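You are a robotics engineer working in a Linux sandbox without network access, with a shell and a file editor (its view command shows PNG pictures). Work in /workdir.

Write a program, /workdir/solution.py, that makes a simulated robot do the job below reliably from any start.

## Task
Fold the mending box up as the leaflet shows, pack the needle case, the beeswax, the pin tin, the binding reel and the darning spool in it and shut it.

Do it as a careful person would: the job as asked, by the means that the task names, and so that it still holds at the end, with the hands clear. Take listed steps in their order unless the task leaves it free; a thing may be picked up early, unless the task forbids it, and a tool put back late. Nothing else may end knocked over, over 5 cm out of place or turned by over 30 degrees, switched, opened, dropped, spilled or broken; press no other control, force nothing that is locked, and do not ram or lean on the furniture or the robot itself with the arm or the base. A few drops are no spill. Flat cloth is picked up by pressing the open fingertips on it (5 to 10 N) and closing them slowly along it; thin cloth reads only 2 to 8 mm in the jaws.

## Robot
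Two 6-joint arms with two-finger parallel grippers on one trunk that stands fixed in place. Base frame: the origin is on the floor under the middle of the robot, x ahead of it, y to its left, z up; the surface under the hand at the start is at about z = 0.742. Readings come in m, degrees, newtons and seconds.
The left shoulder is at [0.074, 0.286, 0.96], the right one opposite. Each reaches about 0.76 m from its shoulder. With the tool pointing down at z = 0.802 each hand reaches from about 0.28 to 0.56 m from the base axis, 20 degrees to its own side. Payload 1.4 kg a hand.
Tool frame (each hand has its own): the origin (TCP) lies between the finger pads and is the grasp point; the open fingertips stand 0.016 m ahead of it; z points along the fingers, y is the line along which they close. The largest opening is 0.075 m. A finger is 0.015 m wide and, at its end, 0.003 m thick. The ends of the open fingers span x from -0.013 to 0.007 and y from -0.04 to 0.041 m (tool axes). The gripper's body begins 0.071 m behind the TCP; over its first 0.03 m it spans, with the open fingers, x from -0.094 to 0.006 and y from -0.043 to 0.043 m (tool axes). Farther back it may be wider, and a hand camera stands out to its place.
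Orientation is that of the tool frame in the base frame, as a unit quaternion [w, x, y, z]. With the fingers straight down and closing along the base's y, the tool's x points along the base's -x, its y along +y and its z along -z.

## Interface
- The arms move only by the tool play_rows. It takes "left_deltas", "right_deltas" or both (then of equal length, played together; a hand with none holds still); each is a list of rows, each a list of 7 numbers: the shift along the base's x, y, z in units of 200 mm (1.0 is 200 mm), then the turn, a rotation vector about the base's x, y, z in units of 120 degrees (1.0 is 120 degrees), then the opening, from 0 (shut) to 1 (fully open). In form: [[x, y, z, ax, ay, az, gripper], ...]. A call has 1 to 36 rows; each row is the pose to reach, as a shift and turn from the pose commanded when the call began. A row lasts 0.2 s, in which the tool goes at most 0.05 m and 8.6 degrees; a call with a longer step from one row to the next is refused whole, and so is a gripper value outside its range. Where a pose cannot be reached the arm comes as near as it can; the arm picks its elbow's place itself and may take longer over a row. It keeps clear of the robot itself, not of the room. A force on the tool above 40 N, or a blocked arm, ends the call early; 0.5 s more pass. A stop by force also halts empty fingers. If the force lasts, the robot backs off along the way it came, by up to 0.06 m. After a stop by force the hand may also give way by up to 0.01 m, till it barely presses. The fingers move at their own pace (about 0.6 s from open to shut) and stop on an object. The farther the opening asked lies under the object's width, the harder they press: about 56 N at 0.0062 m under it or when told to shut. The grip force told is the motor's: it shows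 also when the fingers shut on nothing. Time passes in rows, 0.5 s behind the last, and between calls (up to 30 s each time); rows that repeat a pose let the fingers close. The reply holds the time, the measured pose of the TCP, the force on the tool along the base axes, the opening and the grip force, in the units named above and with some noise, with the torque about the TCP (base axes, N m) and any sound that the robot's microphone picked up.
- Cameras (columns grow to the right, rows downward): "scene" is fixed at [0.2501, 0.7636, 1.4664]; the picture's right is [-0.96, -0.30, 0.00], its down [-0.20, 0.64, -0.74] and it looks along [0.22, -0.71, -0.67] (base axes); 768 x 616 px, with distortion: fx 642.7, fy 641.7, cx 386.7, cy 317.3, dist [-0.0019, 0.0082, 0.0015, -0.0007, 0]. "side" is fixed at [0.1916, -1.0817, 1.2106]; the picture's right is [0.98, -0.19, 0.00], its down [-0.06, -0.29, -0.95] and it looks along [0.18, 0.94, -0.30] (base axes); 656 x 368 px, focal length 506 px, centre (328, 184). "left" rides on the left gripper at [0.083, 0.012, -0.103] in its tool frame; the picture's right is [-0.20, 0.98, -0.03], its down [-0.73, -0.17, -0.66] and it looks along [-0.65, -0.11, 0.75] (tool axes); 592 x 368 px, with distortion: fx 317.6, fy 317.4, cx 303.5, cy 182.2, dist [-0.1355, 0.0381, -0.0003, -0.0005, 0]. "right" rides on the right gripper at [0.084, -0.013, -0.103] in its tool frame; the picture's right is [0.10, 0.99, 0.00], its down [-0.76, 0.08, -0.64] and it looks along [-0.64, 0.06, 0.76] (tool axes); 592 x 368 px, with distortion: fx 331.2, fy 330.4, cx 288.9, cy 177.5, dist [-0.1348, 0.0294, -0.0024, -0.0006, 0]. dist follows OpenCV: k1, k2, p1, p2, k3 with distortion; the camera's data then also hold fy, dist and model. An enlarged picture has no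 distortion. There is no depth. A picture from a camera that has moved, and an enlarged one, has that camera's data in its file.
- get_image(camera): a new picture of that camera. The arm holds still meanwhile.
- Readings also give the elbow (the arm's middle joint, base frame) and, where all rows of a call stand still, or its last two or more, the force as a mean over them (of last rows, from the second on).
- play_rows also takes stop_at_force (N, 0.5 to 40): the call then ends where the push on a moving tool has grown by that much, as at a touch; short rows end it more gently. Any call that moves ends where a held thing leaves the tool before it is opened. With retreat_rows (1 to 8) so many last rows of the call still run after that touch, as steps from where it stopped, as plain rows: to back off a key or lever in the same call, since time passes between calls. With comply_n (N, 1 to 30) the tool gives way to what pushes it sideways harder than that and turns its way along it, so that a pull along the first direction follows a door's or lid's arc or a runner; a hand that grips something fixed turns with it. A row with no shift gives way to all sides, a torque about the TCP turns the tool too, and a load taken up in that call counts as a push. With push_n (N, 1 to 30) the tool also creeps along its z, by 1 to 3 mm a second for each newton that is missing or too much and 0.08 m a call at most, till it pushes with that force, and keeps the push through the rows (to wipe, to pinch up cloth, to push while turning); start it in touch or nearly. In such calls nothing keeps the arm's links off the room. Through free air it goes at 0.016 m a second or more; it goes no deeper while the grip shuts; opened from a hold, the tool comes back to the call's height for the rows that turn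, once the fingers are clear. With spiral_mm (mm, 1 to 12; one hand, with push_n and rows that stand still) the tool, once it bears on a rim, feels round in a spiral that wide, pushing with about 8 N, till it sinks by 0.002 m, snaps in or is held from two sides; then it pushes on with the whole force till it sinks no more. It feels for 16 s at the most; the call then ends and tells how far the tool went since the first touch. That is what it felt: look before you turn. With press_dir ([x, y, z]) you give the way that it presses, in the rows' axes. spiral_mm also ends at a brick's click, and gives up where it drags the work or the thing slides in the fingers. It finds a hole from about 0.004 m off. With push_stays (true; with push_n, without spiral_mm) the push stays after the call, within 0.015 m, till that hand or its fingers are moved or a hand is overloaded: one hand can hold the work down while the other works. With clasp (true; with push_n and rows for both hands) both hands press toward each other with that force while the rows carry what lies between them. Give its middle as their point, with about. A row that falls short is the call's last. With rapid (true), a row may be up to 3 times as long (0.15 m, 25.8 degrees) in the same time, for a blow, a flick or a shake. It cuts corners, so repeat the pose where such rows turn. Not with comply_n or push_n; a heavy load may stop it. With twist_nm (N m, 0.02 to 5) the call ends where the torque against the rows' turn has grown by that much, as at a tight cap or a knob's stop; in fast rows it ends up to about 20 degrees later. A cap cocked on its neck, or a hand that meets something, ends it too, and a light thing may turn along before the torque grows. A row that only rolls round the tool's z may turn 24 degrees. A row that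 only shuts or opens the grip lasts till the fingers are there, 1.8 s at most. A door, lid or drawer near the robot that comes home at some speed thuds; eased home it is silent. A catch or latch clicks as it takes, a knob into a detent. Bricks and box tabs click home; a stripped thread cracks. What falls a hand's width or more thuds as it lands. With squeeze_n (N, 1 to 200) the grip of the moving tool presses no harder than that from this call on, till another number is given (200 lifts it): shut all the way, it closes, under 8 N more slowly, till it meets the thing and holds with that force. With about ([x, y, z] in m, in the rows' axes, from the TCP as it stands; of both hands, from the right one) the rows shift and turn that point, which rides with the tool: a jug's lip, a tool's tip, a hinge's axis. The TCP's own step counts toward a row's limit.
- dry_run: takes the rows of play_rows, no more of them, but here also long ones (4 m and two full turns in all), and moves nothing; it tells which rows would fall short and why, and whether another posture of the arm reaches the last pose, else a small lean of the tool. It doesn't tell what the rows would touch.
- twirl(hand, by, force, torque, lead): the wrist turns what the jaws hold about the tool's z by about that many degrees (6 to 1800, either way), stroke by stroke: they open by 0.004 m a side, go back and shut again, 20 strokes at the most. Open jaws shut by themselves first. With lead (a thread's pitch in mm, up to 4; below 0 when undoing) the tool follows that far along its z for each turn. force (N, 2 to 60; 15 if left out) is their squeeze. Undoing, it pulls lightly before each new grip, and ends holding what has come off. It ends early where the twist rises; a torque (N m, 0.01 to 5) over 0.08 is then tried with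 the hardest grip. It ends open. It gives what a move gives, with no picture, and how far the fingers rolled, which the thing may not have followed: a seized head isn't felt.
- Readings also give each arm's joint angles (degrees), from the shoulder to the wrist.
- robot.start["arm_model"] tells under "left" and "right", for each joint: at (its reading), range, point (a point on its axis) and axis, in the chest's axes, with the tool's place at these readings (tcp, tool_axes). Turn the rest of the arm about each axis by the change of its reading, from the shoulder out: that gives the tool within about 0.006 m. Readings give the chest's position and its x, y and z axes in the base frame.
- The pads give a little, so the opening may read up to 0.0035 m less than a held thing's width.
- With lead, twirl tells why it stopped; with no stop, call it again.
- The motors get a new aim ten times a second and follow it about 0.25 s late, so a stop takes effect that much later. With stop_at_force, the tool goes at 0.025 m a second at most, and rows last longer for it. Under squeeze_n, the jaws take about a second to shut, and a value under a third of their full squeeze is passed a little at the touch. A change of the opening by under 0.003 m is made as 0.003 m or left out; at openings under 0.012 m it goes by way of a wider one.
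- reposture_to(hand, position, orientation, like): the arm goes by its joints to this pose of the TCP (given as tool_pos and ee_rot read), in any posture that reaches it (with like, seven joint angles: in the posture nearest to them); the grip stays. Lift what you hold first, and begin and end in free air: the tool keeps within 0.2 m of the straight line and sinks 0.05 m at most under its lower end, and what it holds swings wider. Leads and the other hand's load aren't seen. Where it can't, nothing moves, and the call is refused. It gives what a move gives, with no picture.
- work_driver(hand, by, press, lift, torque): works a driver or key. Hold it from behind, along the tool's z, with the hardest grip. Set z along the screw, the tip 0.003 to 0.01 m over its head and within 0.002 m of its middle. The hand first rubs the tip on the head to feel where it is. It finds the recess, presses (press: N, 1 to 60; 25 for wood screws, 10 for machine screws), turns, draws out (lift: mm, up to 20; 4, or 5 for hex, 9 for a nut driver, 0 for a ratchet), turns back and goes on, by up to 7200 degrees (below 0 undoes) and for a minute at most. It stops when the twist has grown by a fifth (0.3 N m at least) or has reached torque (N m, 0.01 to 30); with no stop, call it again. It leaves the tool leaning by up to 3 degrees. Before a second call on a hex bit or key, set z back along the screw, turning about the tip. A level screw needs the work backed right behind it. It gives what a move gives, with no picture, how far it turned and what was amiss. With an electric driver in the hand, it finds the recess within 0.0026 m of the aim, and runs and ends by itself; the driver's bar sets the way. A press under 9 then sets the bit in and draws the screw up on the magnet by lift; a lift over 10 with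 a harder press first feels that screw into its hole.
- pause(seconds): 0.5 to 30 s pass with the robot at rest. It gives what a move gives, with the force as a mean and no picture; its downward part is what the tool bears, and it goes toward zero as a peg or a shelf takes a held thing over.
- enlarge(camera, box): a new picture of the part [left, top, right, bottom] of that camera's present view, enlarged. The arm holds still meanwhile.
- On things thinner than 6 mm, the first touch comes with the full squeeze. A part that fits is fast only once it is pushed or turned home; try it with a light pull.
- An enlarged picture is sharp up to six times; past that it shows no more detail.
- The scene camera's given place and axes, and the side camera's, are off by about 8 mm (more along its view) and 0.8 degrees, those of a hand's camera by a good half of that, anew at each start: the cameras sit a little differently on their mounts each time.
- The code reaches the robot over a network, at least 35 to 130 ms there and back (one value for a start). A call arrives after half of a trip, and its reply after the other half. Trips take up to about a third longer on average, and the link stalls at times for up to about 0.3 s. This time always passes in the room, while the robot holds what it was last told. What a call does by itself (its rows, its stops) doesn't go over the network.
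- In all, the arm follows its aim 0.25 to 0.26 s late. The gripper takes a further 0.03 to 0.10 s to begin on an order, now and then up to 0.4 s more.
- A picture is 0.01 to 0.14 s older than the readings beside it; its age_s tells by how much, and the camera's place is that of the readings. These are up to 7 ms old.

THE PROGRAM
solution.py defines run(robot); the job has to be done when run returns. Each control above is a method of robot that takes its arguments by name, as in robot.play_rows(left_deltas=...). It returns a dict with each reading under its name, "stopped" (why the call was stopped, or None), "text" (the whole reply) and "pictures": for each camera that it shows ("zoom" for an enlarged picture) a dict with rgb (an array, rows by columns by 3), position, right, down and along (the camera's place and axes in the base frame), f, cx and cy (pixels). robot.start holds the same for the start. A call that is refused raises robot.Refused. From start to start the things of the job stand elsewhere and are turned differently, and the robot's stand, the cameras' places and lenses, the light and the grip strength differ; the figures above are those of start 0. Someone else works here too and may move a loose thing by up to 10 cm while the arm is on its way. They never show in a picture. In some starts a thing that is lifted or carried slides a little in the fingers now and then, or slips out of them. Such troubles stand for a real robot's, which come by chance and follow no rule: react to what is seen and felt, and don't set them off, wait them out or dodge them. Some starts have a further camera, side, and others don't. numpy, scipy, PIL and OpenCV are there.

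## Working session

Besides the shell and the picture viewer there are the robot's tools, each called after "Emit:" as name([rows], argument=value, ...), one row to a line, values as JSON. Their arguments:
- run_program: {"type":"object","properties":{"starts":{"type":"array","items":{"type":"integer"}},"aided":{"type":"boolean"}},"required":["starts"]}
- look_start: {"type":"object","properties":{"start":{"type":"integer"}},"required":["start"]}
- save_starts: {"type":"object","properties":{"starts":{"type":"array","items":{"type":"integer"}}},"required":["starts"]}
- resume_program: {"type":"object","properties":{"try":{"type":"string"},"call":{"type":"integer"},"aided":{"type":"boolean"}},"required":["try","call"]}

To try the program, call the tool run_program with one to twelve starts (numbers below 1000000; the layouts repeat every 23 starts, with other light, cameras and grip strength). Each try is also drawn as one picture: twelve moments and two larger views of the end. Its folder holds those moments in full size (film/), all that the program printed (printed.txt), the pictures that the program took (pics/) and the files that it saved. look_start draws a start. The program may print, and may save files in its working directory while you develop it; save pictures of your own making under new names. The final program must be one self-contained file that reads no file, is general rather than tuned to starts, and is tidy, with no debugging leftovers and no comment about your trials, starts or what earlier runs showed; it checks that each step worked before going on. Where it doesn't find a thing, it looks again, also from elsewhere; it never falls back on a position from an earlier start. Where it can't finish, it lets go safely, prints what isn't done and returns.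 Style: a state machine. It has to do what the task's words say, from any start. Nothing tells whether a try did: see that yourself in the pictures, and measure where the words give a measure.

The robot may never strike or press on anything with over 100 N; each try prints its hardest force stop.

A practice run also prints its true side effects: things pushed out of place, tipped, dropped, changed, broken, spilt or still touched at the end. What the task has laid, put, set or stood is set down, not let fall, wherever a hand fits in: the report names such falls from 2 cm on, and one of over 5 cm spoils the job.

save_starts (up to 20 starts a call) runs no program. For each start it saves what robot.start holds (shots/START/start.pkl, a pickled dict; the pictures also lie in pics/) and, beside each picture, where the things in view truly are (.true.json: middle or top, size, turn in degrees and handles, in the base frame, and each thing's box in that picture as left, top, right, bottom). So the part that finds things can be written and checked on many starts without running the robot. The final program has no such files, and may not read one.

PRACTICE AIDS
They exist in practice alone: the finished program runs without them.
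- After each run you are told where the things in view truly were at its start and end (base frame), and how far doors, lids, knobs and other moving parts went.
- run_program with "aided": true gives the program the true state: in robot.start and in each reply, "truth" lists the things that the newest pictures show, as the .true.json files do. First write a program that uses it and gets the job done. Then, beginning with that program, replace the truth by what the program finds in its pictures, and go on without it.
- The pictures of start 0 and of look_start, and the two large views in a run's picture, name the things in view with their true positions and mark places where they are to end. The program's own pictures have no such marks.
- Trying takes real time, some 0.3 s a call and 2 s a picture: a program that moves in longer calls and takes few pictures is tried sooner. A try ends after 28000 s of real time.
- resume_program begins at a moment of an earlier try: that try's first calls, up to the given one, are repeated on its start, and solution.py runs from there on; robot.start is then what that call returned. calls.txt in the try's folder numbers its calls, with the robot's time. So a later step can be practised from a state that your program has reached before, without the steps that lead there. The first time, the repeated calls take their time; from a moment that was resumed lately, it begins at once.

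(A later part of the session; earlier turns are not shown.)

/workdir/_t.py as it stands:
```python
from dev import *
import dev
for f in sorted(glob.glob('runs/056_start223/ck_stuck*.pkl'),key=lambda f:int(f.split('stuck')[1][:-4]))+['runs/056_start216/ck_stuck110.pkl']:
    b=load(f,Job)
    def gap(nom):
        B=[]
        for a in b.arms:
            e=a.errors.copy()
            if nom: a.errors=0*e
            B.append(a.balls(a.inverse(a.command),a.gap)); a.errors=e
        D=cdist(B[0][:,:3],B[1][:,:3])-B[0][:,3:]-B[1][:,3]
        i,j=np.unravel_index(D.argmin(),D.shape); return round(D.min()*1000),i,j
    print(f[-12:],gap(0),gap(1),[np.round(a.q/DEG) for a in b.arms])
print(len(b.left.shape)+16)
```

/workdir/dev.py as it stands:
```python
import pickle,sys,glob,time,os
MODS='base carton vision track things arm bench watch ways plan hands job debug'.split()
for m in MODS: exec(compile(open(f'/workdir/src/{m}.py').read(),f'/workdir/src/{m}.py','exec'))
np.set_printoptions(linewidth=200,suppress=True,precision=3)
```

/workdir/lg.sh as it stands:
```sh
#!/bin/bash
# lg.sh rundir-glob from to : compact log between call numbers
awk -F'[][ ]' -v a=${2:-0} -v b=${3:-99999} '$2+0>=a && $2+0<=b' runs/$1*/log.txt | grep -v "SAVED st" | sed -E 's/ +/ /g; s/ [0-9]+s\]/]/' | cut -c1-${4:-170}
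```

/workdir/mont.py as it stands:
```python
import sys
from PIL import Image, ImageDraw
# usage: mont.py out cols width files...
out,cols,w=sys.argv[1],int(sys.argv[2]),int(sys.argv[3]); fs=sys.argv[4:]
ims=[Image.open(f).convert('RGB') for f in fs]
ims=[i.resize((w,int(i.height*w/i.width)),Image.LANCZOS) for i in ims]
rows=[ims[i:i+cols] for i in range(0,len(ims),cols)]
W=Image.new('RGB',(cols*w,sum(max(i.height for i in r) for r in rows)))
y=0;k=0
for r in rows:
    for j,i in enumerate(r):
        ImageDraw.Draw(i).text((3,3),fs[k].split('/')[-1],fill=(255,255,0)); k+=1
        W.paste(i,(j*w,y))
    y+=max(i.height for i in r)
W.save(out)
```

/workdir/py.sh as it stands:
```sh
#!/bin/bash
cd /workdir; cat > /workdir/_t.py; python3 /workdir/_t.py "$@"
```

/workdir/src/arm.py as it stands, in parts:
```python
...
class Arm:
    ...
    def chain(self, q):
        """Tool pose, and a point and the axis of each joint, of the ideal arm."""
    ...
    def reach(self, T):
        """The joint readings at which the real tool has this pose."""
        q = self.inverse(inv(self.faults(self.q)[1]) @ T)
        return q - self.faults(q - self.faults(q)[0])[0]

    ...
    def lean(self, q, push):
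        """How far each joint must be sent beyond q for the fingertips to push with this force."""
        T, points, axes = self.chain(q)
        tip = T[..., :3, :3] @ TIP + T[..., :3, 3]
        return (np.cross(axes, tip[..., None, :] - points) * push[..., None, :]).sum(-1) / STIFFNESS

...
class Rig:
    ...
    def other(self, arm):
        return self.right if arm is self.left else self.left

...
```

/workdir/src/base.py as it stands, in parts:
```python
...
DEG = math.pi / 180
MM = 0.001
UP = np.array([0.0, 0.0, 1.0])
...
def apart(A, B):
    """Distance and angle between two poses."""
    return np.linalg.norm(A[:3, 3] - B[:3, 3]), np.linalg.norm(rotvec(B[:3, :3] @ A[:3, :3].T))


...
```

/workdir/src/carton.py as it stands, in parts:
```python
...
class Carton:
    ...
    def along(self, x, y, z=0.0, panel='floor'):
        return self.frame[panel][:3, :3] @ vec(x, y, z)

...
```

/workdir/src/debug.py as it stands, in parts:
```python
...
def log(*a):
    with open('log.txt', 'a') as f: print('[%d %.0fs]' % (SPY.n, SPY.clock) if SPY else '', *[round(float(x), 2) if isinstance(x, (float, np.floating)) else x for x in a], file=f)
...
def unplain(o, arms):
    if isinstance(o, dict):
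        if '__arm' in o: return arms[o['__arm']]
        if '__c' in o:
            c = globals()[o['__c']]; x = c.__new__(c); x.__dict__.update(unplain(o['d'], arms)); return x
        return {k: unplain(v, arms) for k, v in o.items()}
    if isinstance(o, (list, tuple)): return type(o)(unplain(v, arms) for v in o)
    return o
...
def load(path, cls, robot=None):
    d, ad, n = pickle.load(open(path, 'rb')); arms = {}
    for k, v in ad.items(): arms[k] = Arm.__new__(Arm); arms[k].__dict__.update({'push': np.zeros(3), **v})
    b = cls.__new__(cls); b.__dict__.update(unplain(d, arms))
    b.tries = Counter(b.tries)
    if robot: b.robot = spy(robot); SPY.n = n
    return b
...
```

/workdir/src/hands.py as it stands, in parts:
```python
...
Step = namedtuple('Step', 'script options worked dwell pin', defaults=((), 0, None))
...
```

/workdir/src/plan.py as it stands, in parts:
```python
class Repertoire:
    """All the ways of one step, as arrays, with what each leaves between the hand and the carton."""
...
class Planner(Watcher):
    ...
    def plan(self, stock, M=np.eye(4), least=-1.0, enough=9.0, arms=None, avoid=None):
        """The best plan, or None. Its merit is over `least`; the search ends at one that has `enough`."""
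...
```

```bash
cd /workdir && ./lg.sh 056_start227 540 740 150 | grep -v "glance\|\. grip\|\. raise"
```

```text
[551] survey (0.300 0.282 -145) sideL=87 724 0.87 ERR 0.5mm 0.2 inner+7 top-6
[551] == carrying right panel=sideR along=0 twist=16.42802424204416 skew=45 flip=-1 0.51
[567] survey (0.302 0.288 -145) sideR=86 715 0.88 ERR 1.0mm 0.1 inner+6 top-6
[567] SAVED lock_front
[567] place [ 0.42 0.28 -145.04] 0.38 6.04 0.04
[567] == carrying left panel=sideL along=-40 twist=0 skew=0 flip=-1 1.0
[585] survey (0.420 0.280 -145) 821 0.91 ERR 1.2mm 0.1 
[588] == rolling left x=0 skew=0 flip=1 tilt=30 0.47
[607] . roll err [-4.84 0.85 0.48] F 5.0 w 46.5 earL=96/91 earR=95/87 front=91/91 inner=12/13 top=16/15
[609] . roll err [0.81 0.33 0.62] F 4.9 w 46.5 earL=98/91 earR=96/87 front=91/91 inner=13/13 top=29/30
[611] . roll err [-4.59 0.53 0.81] F 4.9 w 46.8 earL=98/91 earR=96/87 front=91/91 inner=13/13 top=44/45
[613] . roll err [ 0.47 -0.93 -1.5 ] F 5.0 w 46.8 earL=98/91 earR=96/87 front=91/91 inner=13/13 top=61/60
[615] . roll err [-4.52 -1.49 -0.71] F 4.8 w 46.8 earL=97/91 earR=98/87 front=91/91 inner=12/13 top=74/75
[617] . roll err [ 0.8 -1.65 3.03] F 4.5 w 44.1 earL=98/91 earR=98/87 front=91/91 inner=13/13 top=82/90
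[619] . roll err [ 0.11 -0.86 0.31] F 5.7 w 40.2 earR=94/87 front=91/90 inner=15/25 sideR=91/85 top=98/92
[622] . roll err [0.28 1.29 2.51] F 5.8 w 36.6 earR=93/87 front=91/90 inner=23/38 sideR=91/85 top=99/92
[624] . roll err [-0.8 3.68 2.53] F 5.4 w 30.6 earR=92/87 front=91/90 inner=35/50 sideR=91/85 top=98/92
[625] REPLY ['stopped in row 1 (left hand): the held thing left the tool; the commanded pose is now the measured one']
[627] . roll err [-0.98 4.17 2.08] F 4.9 w 26.7 front=91/90 inner=45/62 sideR=91/85 top=98/92
[632] . roll err [-0.99 3.61 3.25] F 6.5 w 20.7 front=90/90 inner=57/74 sideR=91/85 top=98/92
[634] . press err [-1.05 4.67 2.71] F 0.0 w 17.7 front=89/90 inner=70/90 top=91/90
[635] REPLY ['stopped in row 6 (right hand): the arm was blocked; the commanded pose is now the measured one']
[635] STUCK lock the front wall the move was cut short: stopped in row 6 (right hand): the arm was blocked; the commanded pose is now the measured one
[635] SAVED clear_hands
[638] astray left [10.38 2.6 ] [0. 0. 0.]
[643] astray right [26.95 4.91] [0. 0. 0.]
[647] survey (0.422 0.274 -145) front=48 inner=26 747 0.89 inner ERR 1.3mm 0.1 top+33 inner-34 front-4
[649] survey (0.422 0.274 -145) front=48 inner=26 814 0.87 inner ERR 0.7mm 0.1 inner-33 top+32 earL+5
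[651] survey (0.422 0.273 -145) front=49 inner=29 1008 0.85 inner ERR 0.6mm 0.1 inner-31 top+30
[653] survey (0.422 0.273 -145) front=49 inner=35 1157 0.83 inner ERR 0.5mm 0.1 top+24 inner-24
[655] survey (0.423 0.272 -145) front=50 inner=50 1341 0.87 inner ERR 0.6mm 0.1 inner-9 top+10
[655] == carrying left panel=sideR along=0 twist=9.742244959465992 skew=0 flip=1 0.92
[674] survey (0.426 0.276 -145) sideR=86 770 0.91 ERR 1.1mm 0.3 top+8 inner-7
[674] == carrying left panel=sideL along=-40 twist=8.300003157583248 skew=0 flip=-1 0.94
[693] survey (0.424 0.275 -145) sideL=87 763 0.90 ERR 2.1mm 0.3 top+6 inner-6
[694] astray right [9.09 0.37] [0. 0. 0.]
[698] == rolling left x=0 skew=0 flip=1 tilt=30 0.47
[718] . roll err [ 2.53 -4.01 -0.63] F 5.5 w 40.2 front=79/90 inner=75/25 sideR=89/85 top=55/92
[720] . roll err [ 2.86 -0.04 2.74] F 4.3 w 36.3 front=80/90 inner=79/38 sideR=89/85 top=52/92
[722] . roll err [ 1.14 1.59 -0.79] F 4.0 w 32.4 front=84/90 inner=84/50 sideR=89/85 top=58/92
[724] . roll err [ 0.92 1.68 -1.34] F 2.7 w 25.8 front=87/90 inner=85/62 top=67/92
[726] . roll err [-9.94 3.25 0.1 ] F 1.2 w 20.7 front=88/90 inner=86/74 top=74/92
[728] . press err [-10.16 0.88 1.28] F 0.0 w 8.4 front=90/90 inner=110/90 top=70/90
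[729] REPLY ['stopped in row 6 (right hand): the arm was blocked; the commanded pose is now the measured one']
[729] STUCK lock the front wall the move was cut short: stopped in row 6 (right hand): the arm was blocked; the commanded pose is now the measured one
[735] astray right [23.24 5.09] [0. 0. 0.]
[739] survey (0.420 0.273 -143) front=48 inner=28 746 0.89 inner ERR 1.5mm 0.5 top+33 inner-33 front-4
```

```bash
cd /workdir && ls runs/056_start227 | grep -v "^look_\|^ck_"; sed -n '586,587p;634,636p' runs/056_start227/calls.txt | cut -c1-300; ./py.sh <<'EOF'
from dev import *
import dev
for d in sorted(glob.glob('runs/05[26]_*')):
    f=d+'/ck_lock_front.pkl'
    if not os.path.exists(f): continue
    b=load(f,Job)
    print(d[-3:], [np.round(a.hand/MM,1) for a in b.arms], b.left.base)
    if int(d[-3:])>209: break
EOF
```

```text
calls.txt
film
film.png
ground.pkl
ground.png
log.txt
pics
printed.txt
solution.py
586 1061.6 s play_rows
587 1063.1 s play_rows
634 1101.2 s get_image
635 1103.5 s play_rows
636 1104.8 s play_rows
207 [array([ 44. ,  -0. , 166.3]), array([ 44. ,  -0. , 166.3])] [0.06 0.3  0.96]
208 [array([ 44. ,   0. , 166.4]), array([ 44. ,  -0. , 166.3])] [0.06 0.3  0.96]
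209 [array([ 44.1,  -0. , 166.3]), array([ 44. ,   0. , 166.3])] [0.06 0.3  0.96]
211 [array([ 43.9,  -0. , 166.2]), array([ 44. ,   0. , 166.4])] [0.06 0.3  0.96]
```

```bash
cd /workdir && grep -h "blocked" runs/052_*/log.txt | grep STUCK | cut -c1-130; ./py.sh <<'EOF'
from dev import *
import dev
for f in sorted(glob.glob('runs/052_start21[14]/ck_stuck*.pkl')+glob.glob('runs/056_start227/ck_stuck*.pkl')):
    b=load(f,Job); a=b.right
    out=[]
    for push in (-25*UP, -25*UP+b.box.along(0,7.5)):
        l=a.lean(a.q,push); out+= [np.round(l/DEG,1), np.round(np.divide(apart(a.chain(a.q)[0],a.chain(a.q+l)[0]),(MM,DEG)))]
    print(f[14:17],f[-8:-4],np.round(a.q/DEG),*out, np.round(a.force))
# planned pins in successes
for d in sorted(glob.glob('runs/05[26]_*')):
    L=[l for l in open(d+'/log.txt') if '== rolling' in l]
    if not L: continue
    n=int(L[0][1:].split()[0]); f=max(f for f in glob.glob(d+'/look_*.pkl') if int(f[-8:-4])<=n)
    b=load(d+'/ck_lock_front.pkl',Job); b.box=unplain(pickle.load(open(f,'rb'))['got'],{})
    o=dict(re.findall(r'(\w+)=(-?\d+)',L[0])); o={k:int(v) for k,v in o.items()}
    p=b.plan(Repertoire(b.box,Step(rolling,[o],['front'],pin=(25, list(itertools.product((-50, -25, 0, 25, 50), (10, 35)))))))
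    if not p: print(d,None); continue
    a=b.other(p.arm); q=a.reach(p.pin); out=[]
    for push in (-25*UP, -25*UP+b.box.along(0,7.5)):
        l=a.lean(q,push); out+= [np.round(l/DEG,1), np.round(np.divide(apart(a.chain(q)[0],a.chain(q+l)[0]),(MM,DEG)))]
    print(d[-3:],a.side,np.round(q/DEG),*out)
EOF
```

```text
[688 1152s] STUCK lock the front wall the move was cut short: stopped in row 3 (right hand): the arm was blocked (hand on somethin
[530 989s] STUCK lock the front wall the move was cut short: stopped in row 11 (right hand): the arm was blocked; the commanded po
[578 1077s] STUCK lock the front wall the move was cut short: stopped in row 11 (right hand): the arm was blocked; the commanded p
[625 1161s] STUCK lock the front wall the move was cut short: stopped in row 11 (right hand): the arm was blocked; the commanded p
[674 1247s] STUCK lock the front wall the move was cut short: stopped in row 11 (right hand): the arm was blocked; the commanded p
[723 1334s] STUCK lock the front wall the move was cut short: stopped in row 11 (right hand): the arm was blocked; the commanded p
[516 907s] STUCK lock the front wall the move was cut short: stopped in row 7 (right hand): the arm was blocked; the commanded pos
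211 k530 [  59.   76.   57.   -6.   48. -104.] [ 0.  12.   7.4 28.   7.9  5.5] [306.  52.] [-2.  12.9  8.5 32.5  9.9  6.4] [340.  59.] [-1. -5.  5.]
211 k578 [  56.   83.   42.    3.   49. -103.] [ 0.  12.4  7.7 27.8  7.8  5.4] [315.  52.] [-2.3 13.2  8.6 32.1 10.6  6.3] [346.  59.] [-11. -15.   5.]
211 k625 [  57.   83.   42.    2.   49. -103.] [ 0.  12.4  7.7 28.3  7.6  5.5] [318.  52.] [-2.4 13.2  8.6 32.3 10.6  6.3] [349.  59.] [ -6. -12.   8.]
211 k674 [  56.   84.   40.    3.   47. -104.] [ 0.  12.4  7.7 28.   8.   5.5] [316.  52.] [-2.5 13.1  8.5 31.8 11.   6.3] [346.  59.] [-0. -1.  4.]
211 k723 [  56.   80.   49.   -3.   48. -103.] [ 0.  12.3  7.6 28.3  7.6  5.5] [314.  52.] [-2.5 13.   8.5 32.1 10.9  6.3] [344.  59.] [-2. -4.  5.]
214 k516 [  64.   84.   31.   37.   49. -113.] [ 0.  11.4  6.7 18.1 11.1  4.1] [244.  40.] [-0.2 12.6  8.  26.7 10.7  5.5] [287.  52.] [-3. -6.  3.]
227 1000 [54. 68. 54. 18. 85. 49.] [ 0.  11.2  6.8 19.9  5.5 -3.3] [236.  38.] [-3.3 11.4  7.2 22.2 12.6 -4.8] [258.  43.] [-3. -4.  3.]
227 1092 [54. 66. 57. 19. 85. 49.] [ 0.  11.   6.6 19.   5.6 -3.2] [228.  37.] [-3.2 11.2  7.  21.1 12.8 -4.7] [249.  42.] [-4. -5.  2.]
227 k635 [54. 81. 28. 36. 85. 48.] [ 0.  11.3  6.6 17.2  5.7 -3. ] [226.  36.] [-3.2 11.7  7.1 20.3 12.6 -4.5] [251.  41.] [ -7. -12.   8.]
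227 k729 [53. 76. 40. 25. 85. 48.] [ 0.  11.4  6.9 19.6  5.4 -3.2] [241.  38.] [-3.3 11.8  7.3 22.4 12.3 -4.8] [265.  44.] [-5. -6.  2.]
227 k819 [53. 72. 47. 22. 85. 49.] [ 0.  11.3  6.8 19.7  5.5 -3.3] [239.  38.] [-3.3 11.6  7.3 22.5 12.4 -4.8] [262.  44.] [-6. -8.  5.]
227 k912 [54. 69. 52. 19. 85. 49.] [ 0.  11.2  6.8 20.   5.4 -3.3] [238.  38.] [-3.3 11.5  7.2 22.5 12.4 -4.8] [260.  43.] [-4. -4.  2.]
207 left [ 16.  30. 123.   5.  87.  46.] [ 0.   6.5  4.2  9.7  5.3 -1.9] [114.  21.] [-1.8  7.   5.2 14.1 12.1 -3.6] [147.  29.]
208 left [ -3.  27. 134.   8.  51. -70.] [ 0.   5.2  3.1  4.6 11.4 -0.2] [82. 17.] [-1.4  5.6  3.9  8.2 18.  -0. ] [113.  25.]
209 left [ -5.  26. 131.  14.  50. -69.] [ 0.   5.2  3.1  3.2 12.3 -0.5] [79. 17.] [-1.7  5.1  2.9  2.5 19.4 -1.2] [94. 22.]
214 right [  64.   83.   31.   38.   50. -111.] [ 0.  11.4  6.7 18.2 10.9  4.1] [243.  40.] [-0.2 12.6  8.  26.8 10.5  5.5] [286.  52.]
215 left [ 11.  43. 100.  38.  90.  44.] [ 0.   6.   2.8 -5.6  4.3  0.1] [53.  5.] [-1.2  6.9  4.4  2.2  9.9 -1.7] [90. 17.]
216 left [  4.  34. 126.  12.  51. -25.] [ 0.   5.   2.4 -1.2 14.2 -3.2] [68. 15.] [-1.7  4.7  1.8 -3.5 20.7 -4.7] [85. 21.]
217 left [ -5.  31. 134.  15.  49. -32.] [ 0.   4.   1.5 -5.2 14.7 -3.5] [57. 15.] [-1.3  4.   1.6 -5.  21.2 -4.7] [80. 21.]
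218 left [ -1.  34. 126.  19.  51. -27.] [ 0.   4.5  1.9 -5.1 14.2 -3.5] [60. 15.] [-1.4  4.5  1.9 -4.8 20.8 -4.8] [83. 21.]
219 left [  8.  64.  62.  60.  55. -60.] [ 0.   7.6  3.4 -6.6 10.5 -2.3] [90. 11.] [-2.4  7.4  3.  -8.5 17.7 -3.4] [110.  17.]
220 left [ -1.  38. 116.  23.  51. -22.] [ 0.   5.3  2.5 -3.7 14.5 -3.5] [71. 15.] [-1.7  5.3  2.3 -4.4 21.1 -4.9] [92. 21.]
221 left [  2.  27. 130.  18.  50. -70.] [ 0.   4.9  2.7  0.5 12.3 -0.9] [67. 14.] [-1.5  5.   3.   1.8 19.4 -1.2] [90. 21.]
222 left [  4.  37. 120.  18.  52. -21.] [ 0.   5.2  2.4 -3.  14.  -3.4] [68. 15.] [-1.7  5.2  2.4 -2.9 20.7 -4.8] [90. 21.]
224 right [ 57.  70.  50.  24.  53. -51.] [ 0.  10.9  6.5 17.1  9.5  1. ] [220.  36.] [-0.2 11.9  8.  26.   8.7  2.4] [261.  48.]
225 right [54. 68. 49. 40. 91. 49.] [ 0.  10.1  5.7 10.7  4.1 -1.8] [171.  27.] [-0.2 11.2  7.4 21.2  4.5 -3.3] [217.  40.]
226 right [55. 76. 41. 32. 47. -7.] [ 0.  10.3  5.7 10.4 14.8 -3.3] [186.  29.] [-1.4 11.1  6.8 17.3 16.2 -3.4] [217.  37.]
227 right [55. 77. 38. 28. 86. 48.] [ 0.  11.3  6.7 18.3  5.1 -3. ] [231.  37.] [-3.2 11.7  7.2 21.5 12.  -4.6] [257.  42.]
```

```bash
cd /workdir && ./lg.sh 056_start216 700 760 170 | grep -v "glance\|  \. "; echo; ./lg.sh 056_start222 690 770 170 | grep -v "glance\|  \. "; echo;  ./lg.sh 056_start224 590 620 170 | grep -v "glance\|  \. "; echo; ./lg.sh 056_start226 770 800 170; python3 mont.py /tmp/m.png 3 500 runs/056_start22[24]/ground.png runs/056_start216/ground.png
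```

```text
[706] . grip err [ 0.08 -0.37 0.31] F 0.0 w 2.2 lid=7/-0 wingL=17/0
[708] . bend err [ 3.54 -0.19 1.16] F 0.0 w 2.2 wingL=96/100
[714] survey (0.417 0.158 -34) wingL=48 795 0.88 ERR 1.0mm 0.7 
[714] place [ 0.34 0.08 -33.92] 0.61 5.66 0.06
[714] == carrying left panel=sideL along=40 twist=0 skew=0 flip=-1 1.0
[725] . grip err [0.78 1.36 1.53] F 0.0 w 2.2 
[731] survey (0.343 0.080 -34) 753 0.87 ERR 0.8mm 0.4 
[733] survey (0.343 0.080 -34) 887 0.84 ERR 0.9mm 0.4 
[734] == edge_fold right panel=wingL along=40 skew=30 flip=-1 twist=18 sink=0 angle=150 0.7
[734] STUCK fold the wings and the flap no free way for the right arm
[736] survey (0.343 0.080 -34) 757 0.87 ERR 0.7mm 0.4 
[738] survey (0.343 0.080 -34) 835 0.87 ERR 0.4mm 0.4 
[739] == edge_fold right panel=wingL along=40 skew=30 flip=-1 twist=18 sink=0 angle=150 0.68
[739] STUCK fold the wings and the flap no free way for the right arm
[741] survey (0.343 0.080 -34) 760 0.87 ERR 0.5mm 0.4 
[743] survey (0.343 0.079 -34) 919 0.89 ERR 0.4mm 0.4 
[744] == edge_fold right panel=wingL along=40 skew=30 flip=-1 twist=18 sink=0 angle=150 0.7
[744] STUCK fold the wings and the flap no free way for the right arm
[746] survey (0.343 0.080 -34) 761 0.88 ERR 0.5mm 0.4 
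[748] survey (0.343 0.079 -34) 877 0.86 ERR 0.4mm 0.4 
[749] == edge_fold right panel=wingL along=40 skew=30 flip=-1 twist=18 sink=0 angle=150 0.55
[749] STUCK fold the wings and the flap no free way for the right arm
[754] survey (0.343 0.080 -34) 766 0.88 ERR 0.5mm 0.4 
[756] survey (0.344 0.079 -34) 885 0.87 ERR 1.0mm 0.4 
[757] == edge_fold right panel=wingL along=40 skew=30 flip=-1 twist=18 sink=0 angle=150 0.43
[757] STUCK fold the wings and the flap no free way for the right arm
[758] END | TRUE [0.345, 0.095, 0.735] -33.0 0 back=35 earL=89.5 flap=53.1 inner=98.7 rearL=87.3 sideL=89.5 top=80.2 wingL=47.6

[697] . grip err [ 0.47 -1.65 -1.21] F 0.0 w 2.0 
[699] . bend err [ 0.21 -2.46 -0.29] F 0.0 w 2.0 wingL=149/150
[706] survey (0.376 0.278 -69) wingL=49 701 0.80 ERR 0.4mm 0.3 wingL-40
[706] place [ 0.38 0.32 -99.15] 0.59 4.83 0.07
[706] == carrying left panel=sideL along=-40 twist=0 skew=0 flip=-1 1.0
[717] . grip err [-2.02 -0.54 -0.38] F 0.0 w 2.0 
[723] survey (0.381 0.322 -100) 682 0.86 ERR 0.9mm 0.0 
[723] == edge_fold left panel=wingR along=-40 skew=0 flip=1 twist=35 sink=0 angle=100 0.88
[735] . grip err [-3.02 -3.75 2.95] F 0.0 w 3.8 wingL=89/49 wingR=30/1
[737] . bend err [-2.2 -0.98 -2.6 ] F 0.0 w 3.5 wingL=89/49 wingR=95/100
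[743] survey (0.381 0.321 -99) wingR=44 679 0.85 wingR ERR 0.8mm 0.0 
[745] survey (0.381 0.321 -99) wingR=44 817 0.82 ERR 0.9mm 0.0 wingL-39
[745] == edge_fold left panel=wingR along=-40 skew=-15 flip=1 twist=0 sink=25 angle=150 0.84
[757] . grip err [0.22 3.43 1.61] F 0.0 w 2.0 wingL=89/50
[759] . bend err [-0.06 1.91 2.57] F 0.0 w 2.0 wingL=89/50 wingR=149/150
[766] survey (0.380 0.321 -99) wingR=88 690 0.87 ERR 1.3mm 0.4 
[766] place [ 0.38 0.32 -99.2 ] -0.8 0.0 0.07
[766] STUCK fold the wings and the flap there is no room for the hands
[766] SAVED clear_hands
[768] survey (0.380 0.321 -99) wingR=89 692 0.87 ERR 1.3mm 0.4 
[768] place [ 0.38 0.32 -99.22] -0.8 0.0 0.07
[768] STUCK fold the wings and the flap there is no room for the hands
[770] survey (0.380 0.321 -99) wingR=89 688 0.87 ERR 1.4mm 0.4 
[770] place [ 0.38 0.32 -99.21] -0.8 0.0 0.07
[770] STUCK fold the wings and the flap there is no room for the hands

[593] survey (0.339 0.280 -171) 573 0.88 ERR 0.8mm 0.1 rearR+23
[593] == rocking left crease=back side=sideR skew=46 flip=1 angle=90 0.27
[604] . grip err [-0.28 -0.36 -1.35] F 0.0 w 2.1 rearR=66/88
[606] . bend err [-6.2 -7.02 34.13] F 0.0 w 2.1 back=12/90 lid=41/1 rearR=67/88
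[613] survey (0.348 0.275 -171) back=-0 515 0.86 ERR 0.5mm 0.1 rearR+17
[613] place [ 0.34 0.28 -171.49] -0.8 0.0 0.08
[613] STUCK raise the back wall there is no room for the hands
[613] SAVED clear_hands
[615] survey (0.348 0.275 -171) back=-1 513 0.85 ERR 0.8mm 0.1 rearR+17
[615] place [ 0.34 0.28 -171.47] -0.8 0.0 0.08
[615] STUCK raise the back wall there is no room for the hands
[617] survey (0.348 0.275 -171) back=-1 517 0.86 ERR 0.8mm 0.1 rearR+17
[617] place [ 0.34 0.28 -171.47] -0.8 0.0 0.08
[617] STUCK raise the back wall there is no room for the hands
[619] survey (0.348 0.275 -171) back=-1 517 0.86 ERR 0.8mm 0.1 rearR+17
[619] place [ 0.34 0.28 -171.47] -0.8 0.0 0.08
[619] STUCK raise the back wall there is no room for the hands

[771] . grip err [-0.89 -0.99 -0.1 ] F 0.0 w 1.9 rearR=93/88
[773] . bend err [-2.15 -0.22 1.29] F 0.0 w 1.9 rearR=93/88 wingR=149/150
[780] survey (0.379 0.203 -147) wingR=89 616 0.84 ERR 3.1mm 0.3 rearR-4
[780] SAVED pack_items
[782] == pack needle case right yaw=180 tilt=-30 play=18 yaw=0 tilt=-30 slot=(0, 2) turn=0 0.78 0.9
[784] STUCK pack the items the needle case has been moved
[784] SAVED clear_hands
[787] survey (0.379 0.203 -147) 610 0.83 ERR 3.3mm 0.3 rearR-4
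[789] == pack needle case right yaw=180 tilt=-30 play=18 yaw=0 tilt=-30 slot=(46, 31) turn=0 0.77 0.88
[791] STUCK pack the items the needle case has been moved
[794] survey (0.379 0.203 -147) 602 0.82 ERR 3.2mm 0.3 rearR-4
[796] == pack needle case right yaw=180 tilt=-42 play=18 yaw=0 tilt=-42 slot=(0, 2) turn=330 0.71 0.71
[798] item needle case 1/1.4 [ 5.88 -0.64 -1.81]
[798] STUCK pack the items the needle case has been moved
```

View /tmp/m.png

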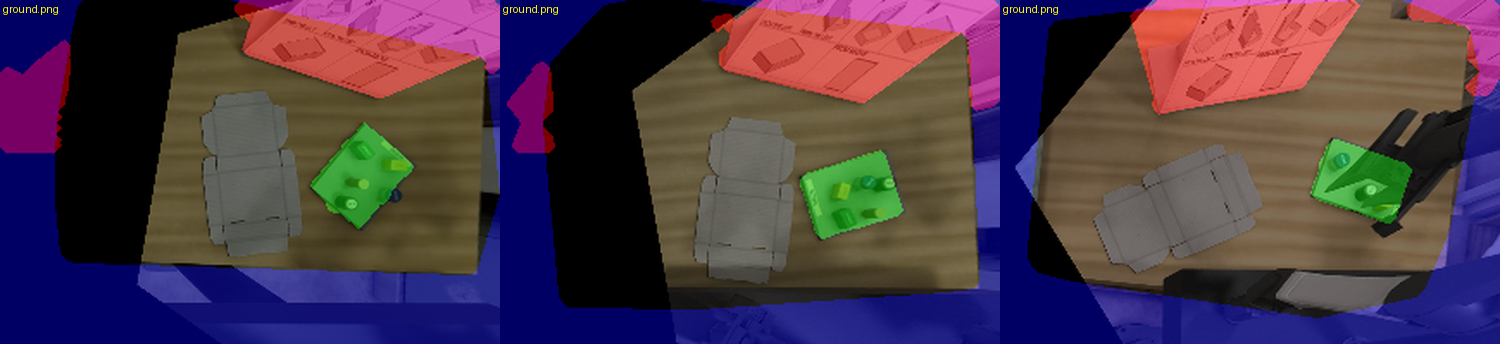

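```bash
cd /workdir && cat src/things.py
```

```text
# ---------------------------------------------------------------------------------------------
# The table and the things on it
# ---------------------------------------------------------------------------------------------

CELL, CORNER = 5 * MM, vec(0, -0.6)
CELLS = np.moveaxis(np.mgrid[:200, :290], 0, -1) * CELL + CORNER
BOARD, TALL = 9 * MM, 0.35


def distances(cells):
    """How far each cell is from the marked ones; below 0 among them."""
    return (ndimage.distance_transform_edt(~cells) - ndimage.distance_transform_edt(cells)) * CELL if cells.any() else np.ones(cells.shape)


def lookup(field, P):
    i, j = np.moveaxis(np.clip(np.round((P[..., :2] - CORNER) / CELL), 0, np.subtract(field.shape, 1)).astype(int), -1, 0)
    return field[i, j]


class Ground:
    """Maps of the distance to the table's edge, to the board and to whatever else stands about."""

    def __init__(self, blank=None, shots=()):
        self.edge = self.taken = self.board = self.tall = np.ones(CELLS.shape[:2])
        if shots:
            self.map(blank, shots)

    def map(self, blank, shots):
        """The table is what has the tint that is seen beside the flat blank."""
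        P = np.dstack([CELLS, np.full(CELLS.shape[:2], blank.T[2, 3])])
        off = panel_gaps(blank.stack, np.dstack([P, 0 * P[..., 0]])).min(-1)
        votes, weights = np.zeros((2,) + off.shape)
        for shot in shots:
            steep = (shot.T[2, 3] - P[..., 2]) / np.linalg.norm(shot.T[:3, 3] - P, axis=2)
            shown = shot.shows(P.reshape(-1, 3), shot.T).reshape(off.shape) & (steep > 0.25)
            L = np.log((sample(shot.colour, shot.project(P)) + 5) / (shot.white + 5))
            warmth, beside = L[..., 0] - L[..., 2], shown & (off > 0.015) & (off < 0.05)
            if beside.sum() > 300:
                warmth /= np.percentile(warmth[beside], 60)
                votes += shown * steep ** 3 * ((warmth > 0.5) & (warmth < 2.2))
                weights += shown * steep ** 3
        bare = ndimage.binary_propagation(off < 0.012, mask=ndimage.binary_opening((votes > 0.5 * weights) | (off < 0.012), iterations=3))
        top = cv2.fillConvexPoly(np.zeros(off.shape, np.uint8), cv2.convexHull(cv2.findNonZero(bare.astype(np.uint8))), 1) > 0
        self.edge = distances(~top)
        taken = ndimage.binary_opening((weights > 0) & ~bare & ((self.edge > 0.015) | (CELLS[..., 0] > 0.55)) & (CELLS[..., 0] > 0.22), iterations=3)
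        self.taken = self.tall = distances(ndimage.binary_propagation(distances(taken) < -0.03, mask=taken))

    def mark_board(self, items):
        """What the items stand on is the board, which is low."""
        far = cdist(CELLS.reshape(-1, 2), [(9, 9)] + [item.T[:2, 3] for item in items]).min(1).reshape(self.taken.shape)
        board = ndimage.binary_propagation(far < 0.035, mask=(self.taken < 0) & (self.edge > 0.015) & (far < 0.2))
        self.board, self.tall = distances(board), distances((self.taken < 0) & ~board)


# A mark is a part known by its colour: its width and its two ends as parts of the size, its hues and its least saturation.
Mark = namedtuple('Mark', 'width low high hues saturation')
Kind = namedtuple('Kind', 'size round marks')
LABEL, THREAD = Mark(0.72, 1, 1, None, None), Mark(0.93, 0.1, 0.9, (-26, 16), 0.3)
KINDS = {'needle case': Kind((50, 30, 18), False, [Mark(1, 0, 1, (98, 182), 0.22)]),
         'beeswax': Kind((45, 28.5, 20.5), False, [Mark(0.94, 0.05, 0.95, (26, 58), 0.42)]),
         'pin tin': Kind((38, 38, 21), True, [Mark(0.98, 0.65, 1, (187, 243), 0.32)]),
         'binding reel': Kind((38, 38, 20), True, [LABEL]),
         'darning spool': Kind((30, 30, 30), True, [Mark(0.98, 0, 1, (-26, 46), 0.22), THREAD])}
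COMPASS = level_axes(np.arange(16) * math.pi / 8)[0][:, :2]


class Item:
    """A thing to pack: the pose of the middle of its foot, and its size in m."""

    def __init__(self, name, T, scale=1.0):
        self.name, self.round, self.T, self.scale = name, KINDS[name].round, T, scale
        self.size = vec(*KINDS[name].size) * MM * scale

    def placed(self, T):
        return Item(self.name, T, self.scale)

    def prism(self, ring, heights):
        return apply(self.T, np.vstack([np.c_[ring, np.full(len(ring), z)] for z in heights]))

    def ring(self):
        return COMPASS if self.round else COMPASS / np.abs(COMPASS).max(1, keepdims=True)

    @cached_property
    def balls(self):
        P = self.prism(self.ring() * (self.size[:2] / 2 - 4 * MM), np.linspace(4 * MM, self.size[2] - 4 * MM, 3))
        return np.c_[P, np.full(len(P), 5 * MM)]

    def extents(self, shot, mark):
        """How far the mark reaches in the picture in each direction of the compass."""
        ring = self.ring()
        if mark is THREAD:
            x, y, _ = apply(inv(self.T), shot.T[:3, 3])
            ring = level_axes(math.atan2(y, x) + np.linspace(-1.3, 1.3, 11))[0][:, :2]
        U = shot.project(self.prism(ring * self.size[:2] * mark.width / 2, vec(mark.low, mark.high) * self.size[2]))
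        return np.nan_to_num(U @ COMPASS.T).max(0)


def patches(shot, mark, density):
    """The extents of each patch that has the mark's colour; `density` is in pixels per m."""
    hue, saturation, value = cv2.split(cv2.cvtColor((shot.colour / shot.white).astype(np.float32), cv2.COLOR_RGB2HSV))
    if mark is LABEL:
        around = cv2.morphologyEx(value, cv2.MORPH_OPEN, np.ones((int(0.05 * density),) * 2))
        peak = cv2.dilate(value, np.ones((int(0.008 * density) | 1,) * 2))
        masks = [(2 * value > peak + around) & (peak > 2 * around) & (around < 0.55) & (saturation < 0.25)]
    else:
        tinted = ((hue - mark.hues[0]) % 360 < np.ptp(mark.hues)) & (value > 0.08)
        masks = [tinted & (saturation > mark.saturation + more) for more in (0, 0.1, 0.2)]
    found = []
    for mask in masks:
        mask = cv2.morphologyEx(cv2.morphologyEx(mask.astype(np.uint8), cv2.MORPH_CLOSE, np.ones((3, 3))), cv2.MORPH_OPEN, np.ones((3, 3)))
        outlines = cv2.findContours(mask, cv2.RETR_LIST, cv2.CHAIN_APPROX_SIMPLE)[0]
        found += [(c[:, 0] @ COMPASS.T).max(0) + 0.6 for c in outlines if -cv2.contourArea(c, True) > max(12, (0.008 * density) ** 2)]
    return found


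def find_item(name, shots, table, level, near=None):
    """An item as the shots show it, or None. `level` gives the height of whatever lies under a point, or None off the table."""
    def fitted(sightings, place, yaw):
        def model(x):
            return Item(name, pose(rot(UP * x[3]), place + x[:3] * MM), 1 + 0.04 * x[4])

        def misses(x):
            item = model(x)
            off = [(item.extents(shot, mark) - seen) / (density * MM + 0.5) for shot, mark, seen, density in sightings]
            return np.r_[np.concatenate(off), x[2] / 1.5, 2 * x[4], x[3] * 50 * kind.round]

        result = least_squares(misses, vec(0, 0, 0, yaw, 0), method='lm', max_nfev=60)
        return np.sqrt((result.fun ** 2).mean()), model(result.x), sightings

    def agreeing(item):
        return list({s[0]: s for _, other, (s,) in reversed(offers) if apart(item.T, other.T)[0] < 0.015}.values())

    def doubt(offer):
        return offer[0] - 0.5 * len(agreeing(offer[1])) + (near is not None and min(4 * np.linalg.norm(offer[1].T[:3, 3] - near), 1))

    kind, offers = KINDS[name], []
    for shot, mark in itertools.product(shots, kind.marks):
        eye = shot.T[:3, 3]
        drop = eye[2] - table - BOARD - kind.size[2] * MM * (mark.low + mark.high) / 2
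        for seen in patches(shot, mark, shot.f[0] * max(-shot.rays([shot.w / 2, shot.h / 2])[0, 2], 0.3) / drop):
            ray = shot.rays(seen @ COMPASS / 8)[0]
            place = eye + ray * drop / max(-ray[2], 0.05)
            density = shot.f[0] / np.linalg.norm(place - eye)
            if level(place) and 0.5 < 2 * seen.mean() / density / (kind.size[0] * MM) < 2:
                offers += [fitted([(shot, mark, seen, density)], vec(*place[:2], level(place)), yaw) for yaw in ((0,) if kind.round else (0, 1, 2))]
    offers = sorted((offer for offer in offers if offer[0] < 1.5), key=lambda offer: offer[0])
    if offers:
        best = min(offers, key=doubt)[1]
        r = fitted(agreeing(best), best.T[:3, 3], heading(best.T)); r[1].note = '%d/%.1f' % (len(r[2]), r[0]); return r[1]  #D
        return fitted(agreeing(best), best.T[:3, 3], heading(best.T))[1]
```

```bash
cd /workdir && ./lg.sh 056_start224 0 595 170 | grep "rearR" | tail -32; for d in runs/056*; do grep -h "survey\|glance\|lowered" $d/log.txt | sed -E 's/(top|inner)[+-][0-9]+//g' | grep -E "[a-zA-Z][+-](1[0-9]|[2-9][0-9])|ERR ([4-9]|[1-9][0-9])" | wc -l; done | xargs
```

```text
[219] . bend err [-7.04 10.46 21.16] F 0.0 w 2.4 earR=-9/-12 rearR=-8/1 sideR=141/152
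[317] == ear_fold right tilt=40 bearing=180 roll=90 follow=0 ear=rearR angle=153 0.57
[326] . bend err [-9.7 1.18 4.65] F 1.5 w 0.0 rearR=10/-1
[329] . bend err [0.62 0.77 1.36] F 0.8 w 0.0 rearR=18/29 sideR=93/83
[331] . bend err [ 4.42 0.82 -0.16] F 0.9 w 0.0 rearR=48/60 sideR=93/83
[333] . bend err [-1.11 -4.4 4.22] F 1.6 w 0.0 rearR=95/91
[335] . bend err [-1.35 0.59 3.03] F 0.6 w 0.0 rearR=116/122
[337] . bend err [ 5.19 0.31 -3.51] F 0.9 w 0.0 rearR=155/153 sideR=78/83
[346] survey (0.342 0.280 -143) rearR=92 664 0.94 ERR 0.6mm 0.3 
[555] . lock err [ 5.01 -16.32 2.43] F 13.6 w 15.4 front=90/90 inner=102/90 rearR=43/91 top=78/90
[558] . lock err [ 5.03 -15.88 -3.08] F 16.4 w 15.3 front=90/90 inner=100/90 rearR=42/91 top=80/90
[561] . lock err [ 5.63 -15.42 -4.7 ] F 19.8 w 15.3 front=90/90 inner=100/90 rearR=42/91 top=80/90
[575] survey (0.390 0.292 159) front=89 inner=98 786 0.81 ERR 0.9mm 0.3 rearR+23
[593] survey (0.339 0.280 -171) 573 0.88 ERR 0.8mm 0.1 rearR+23
0 6 3 7 0 2 4 0 10 1 0 4
```

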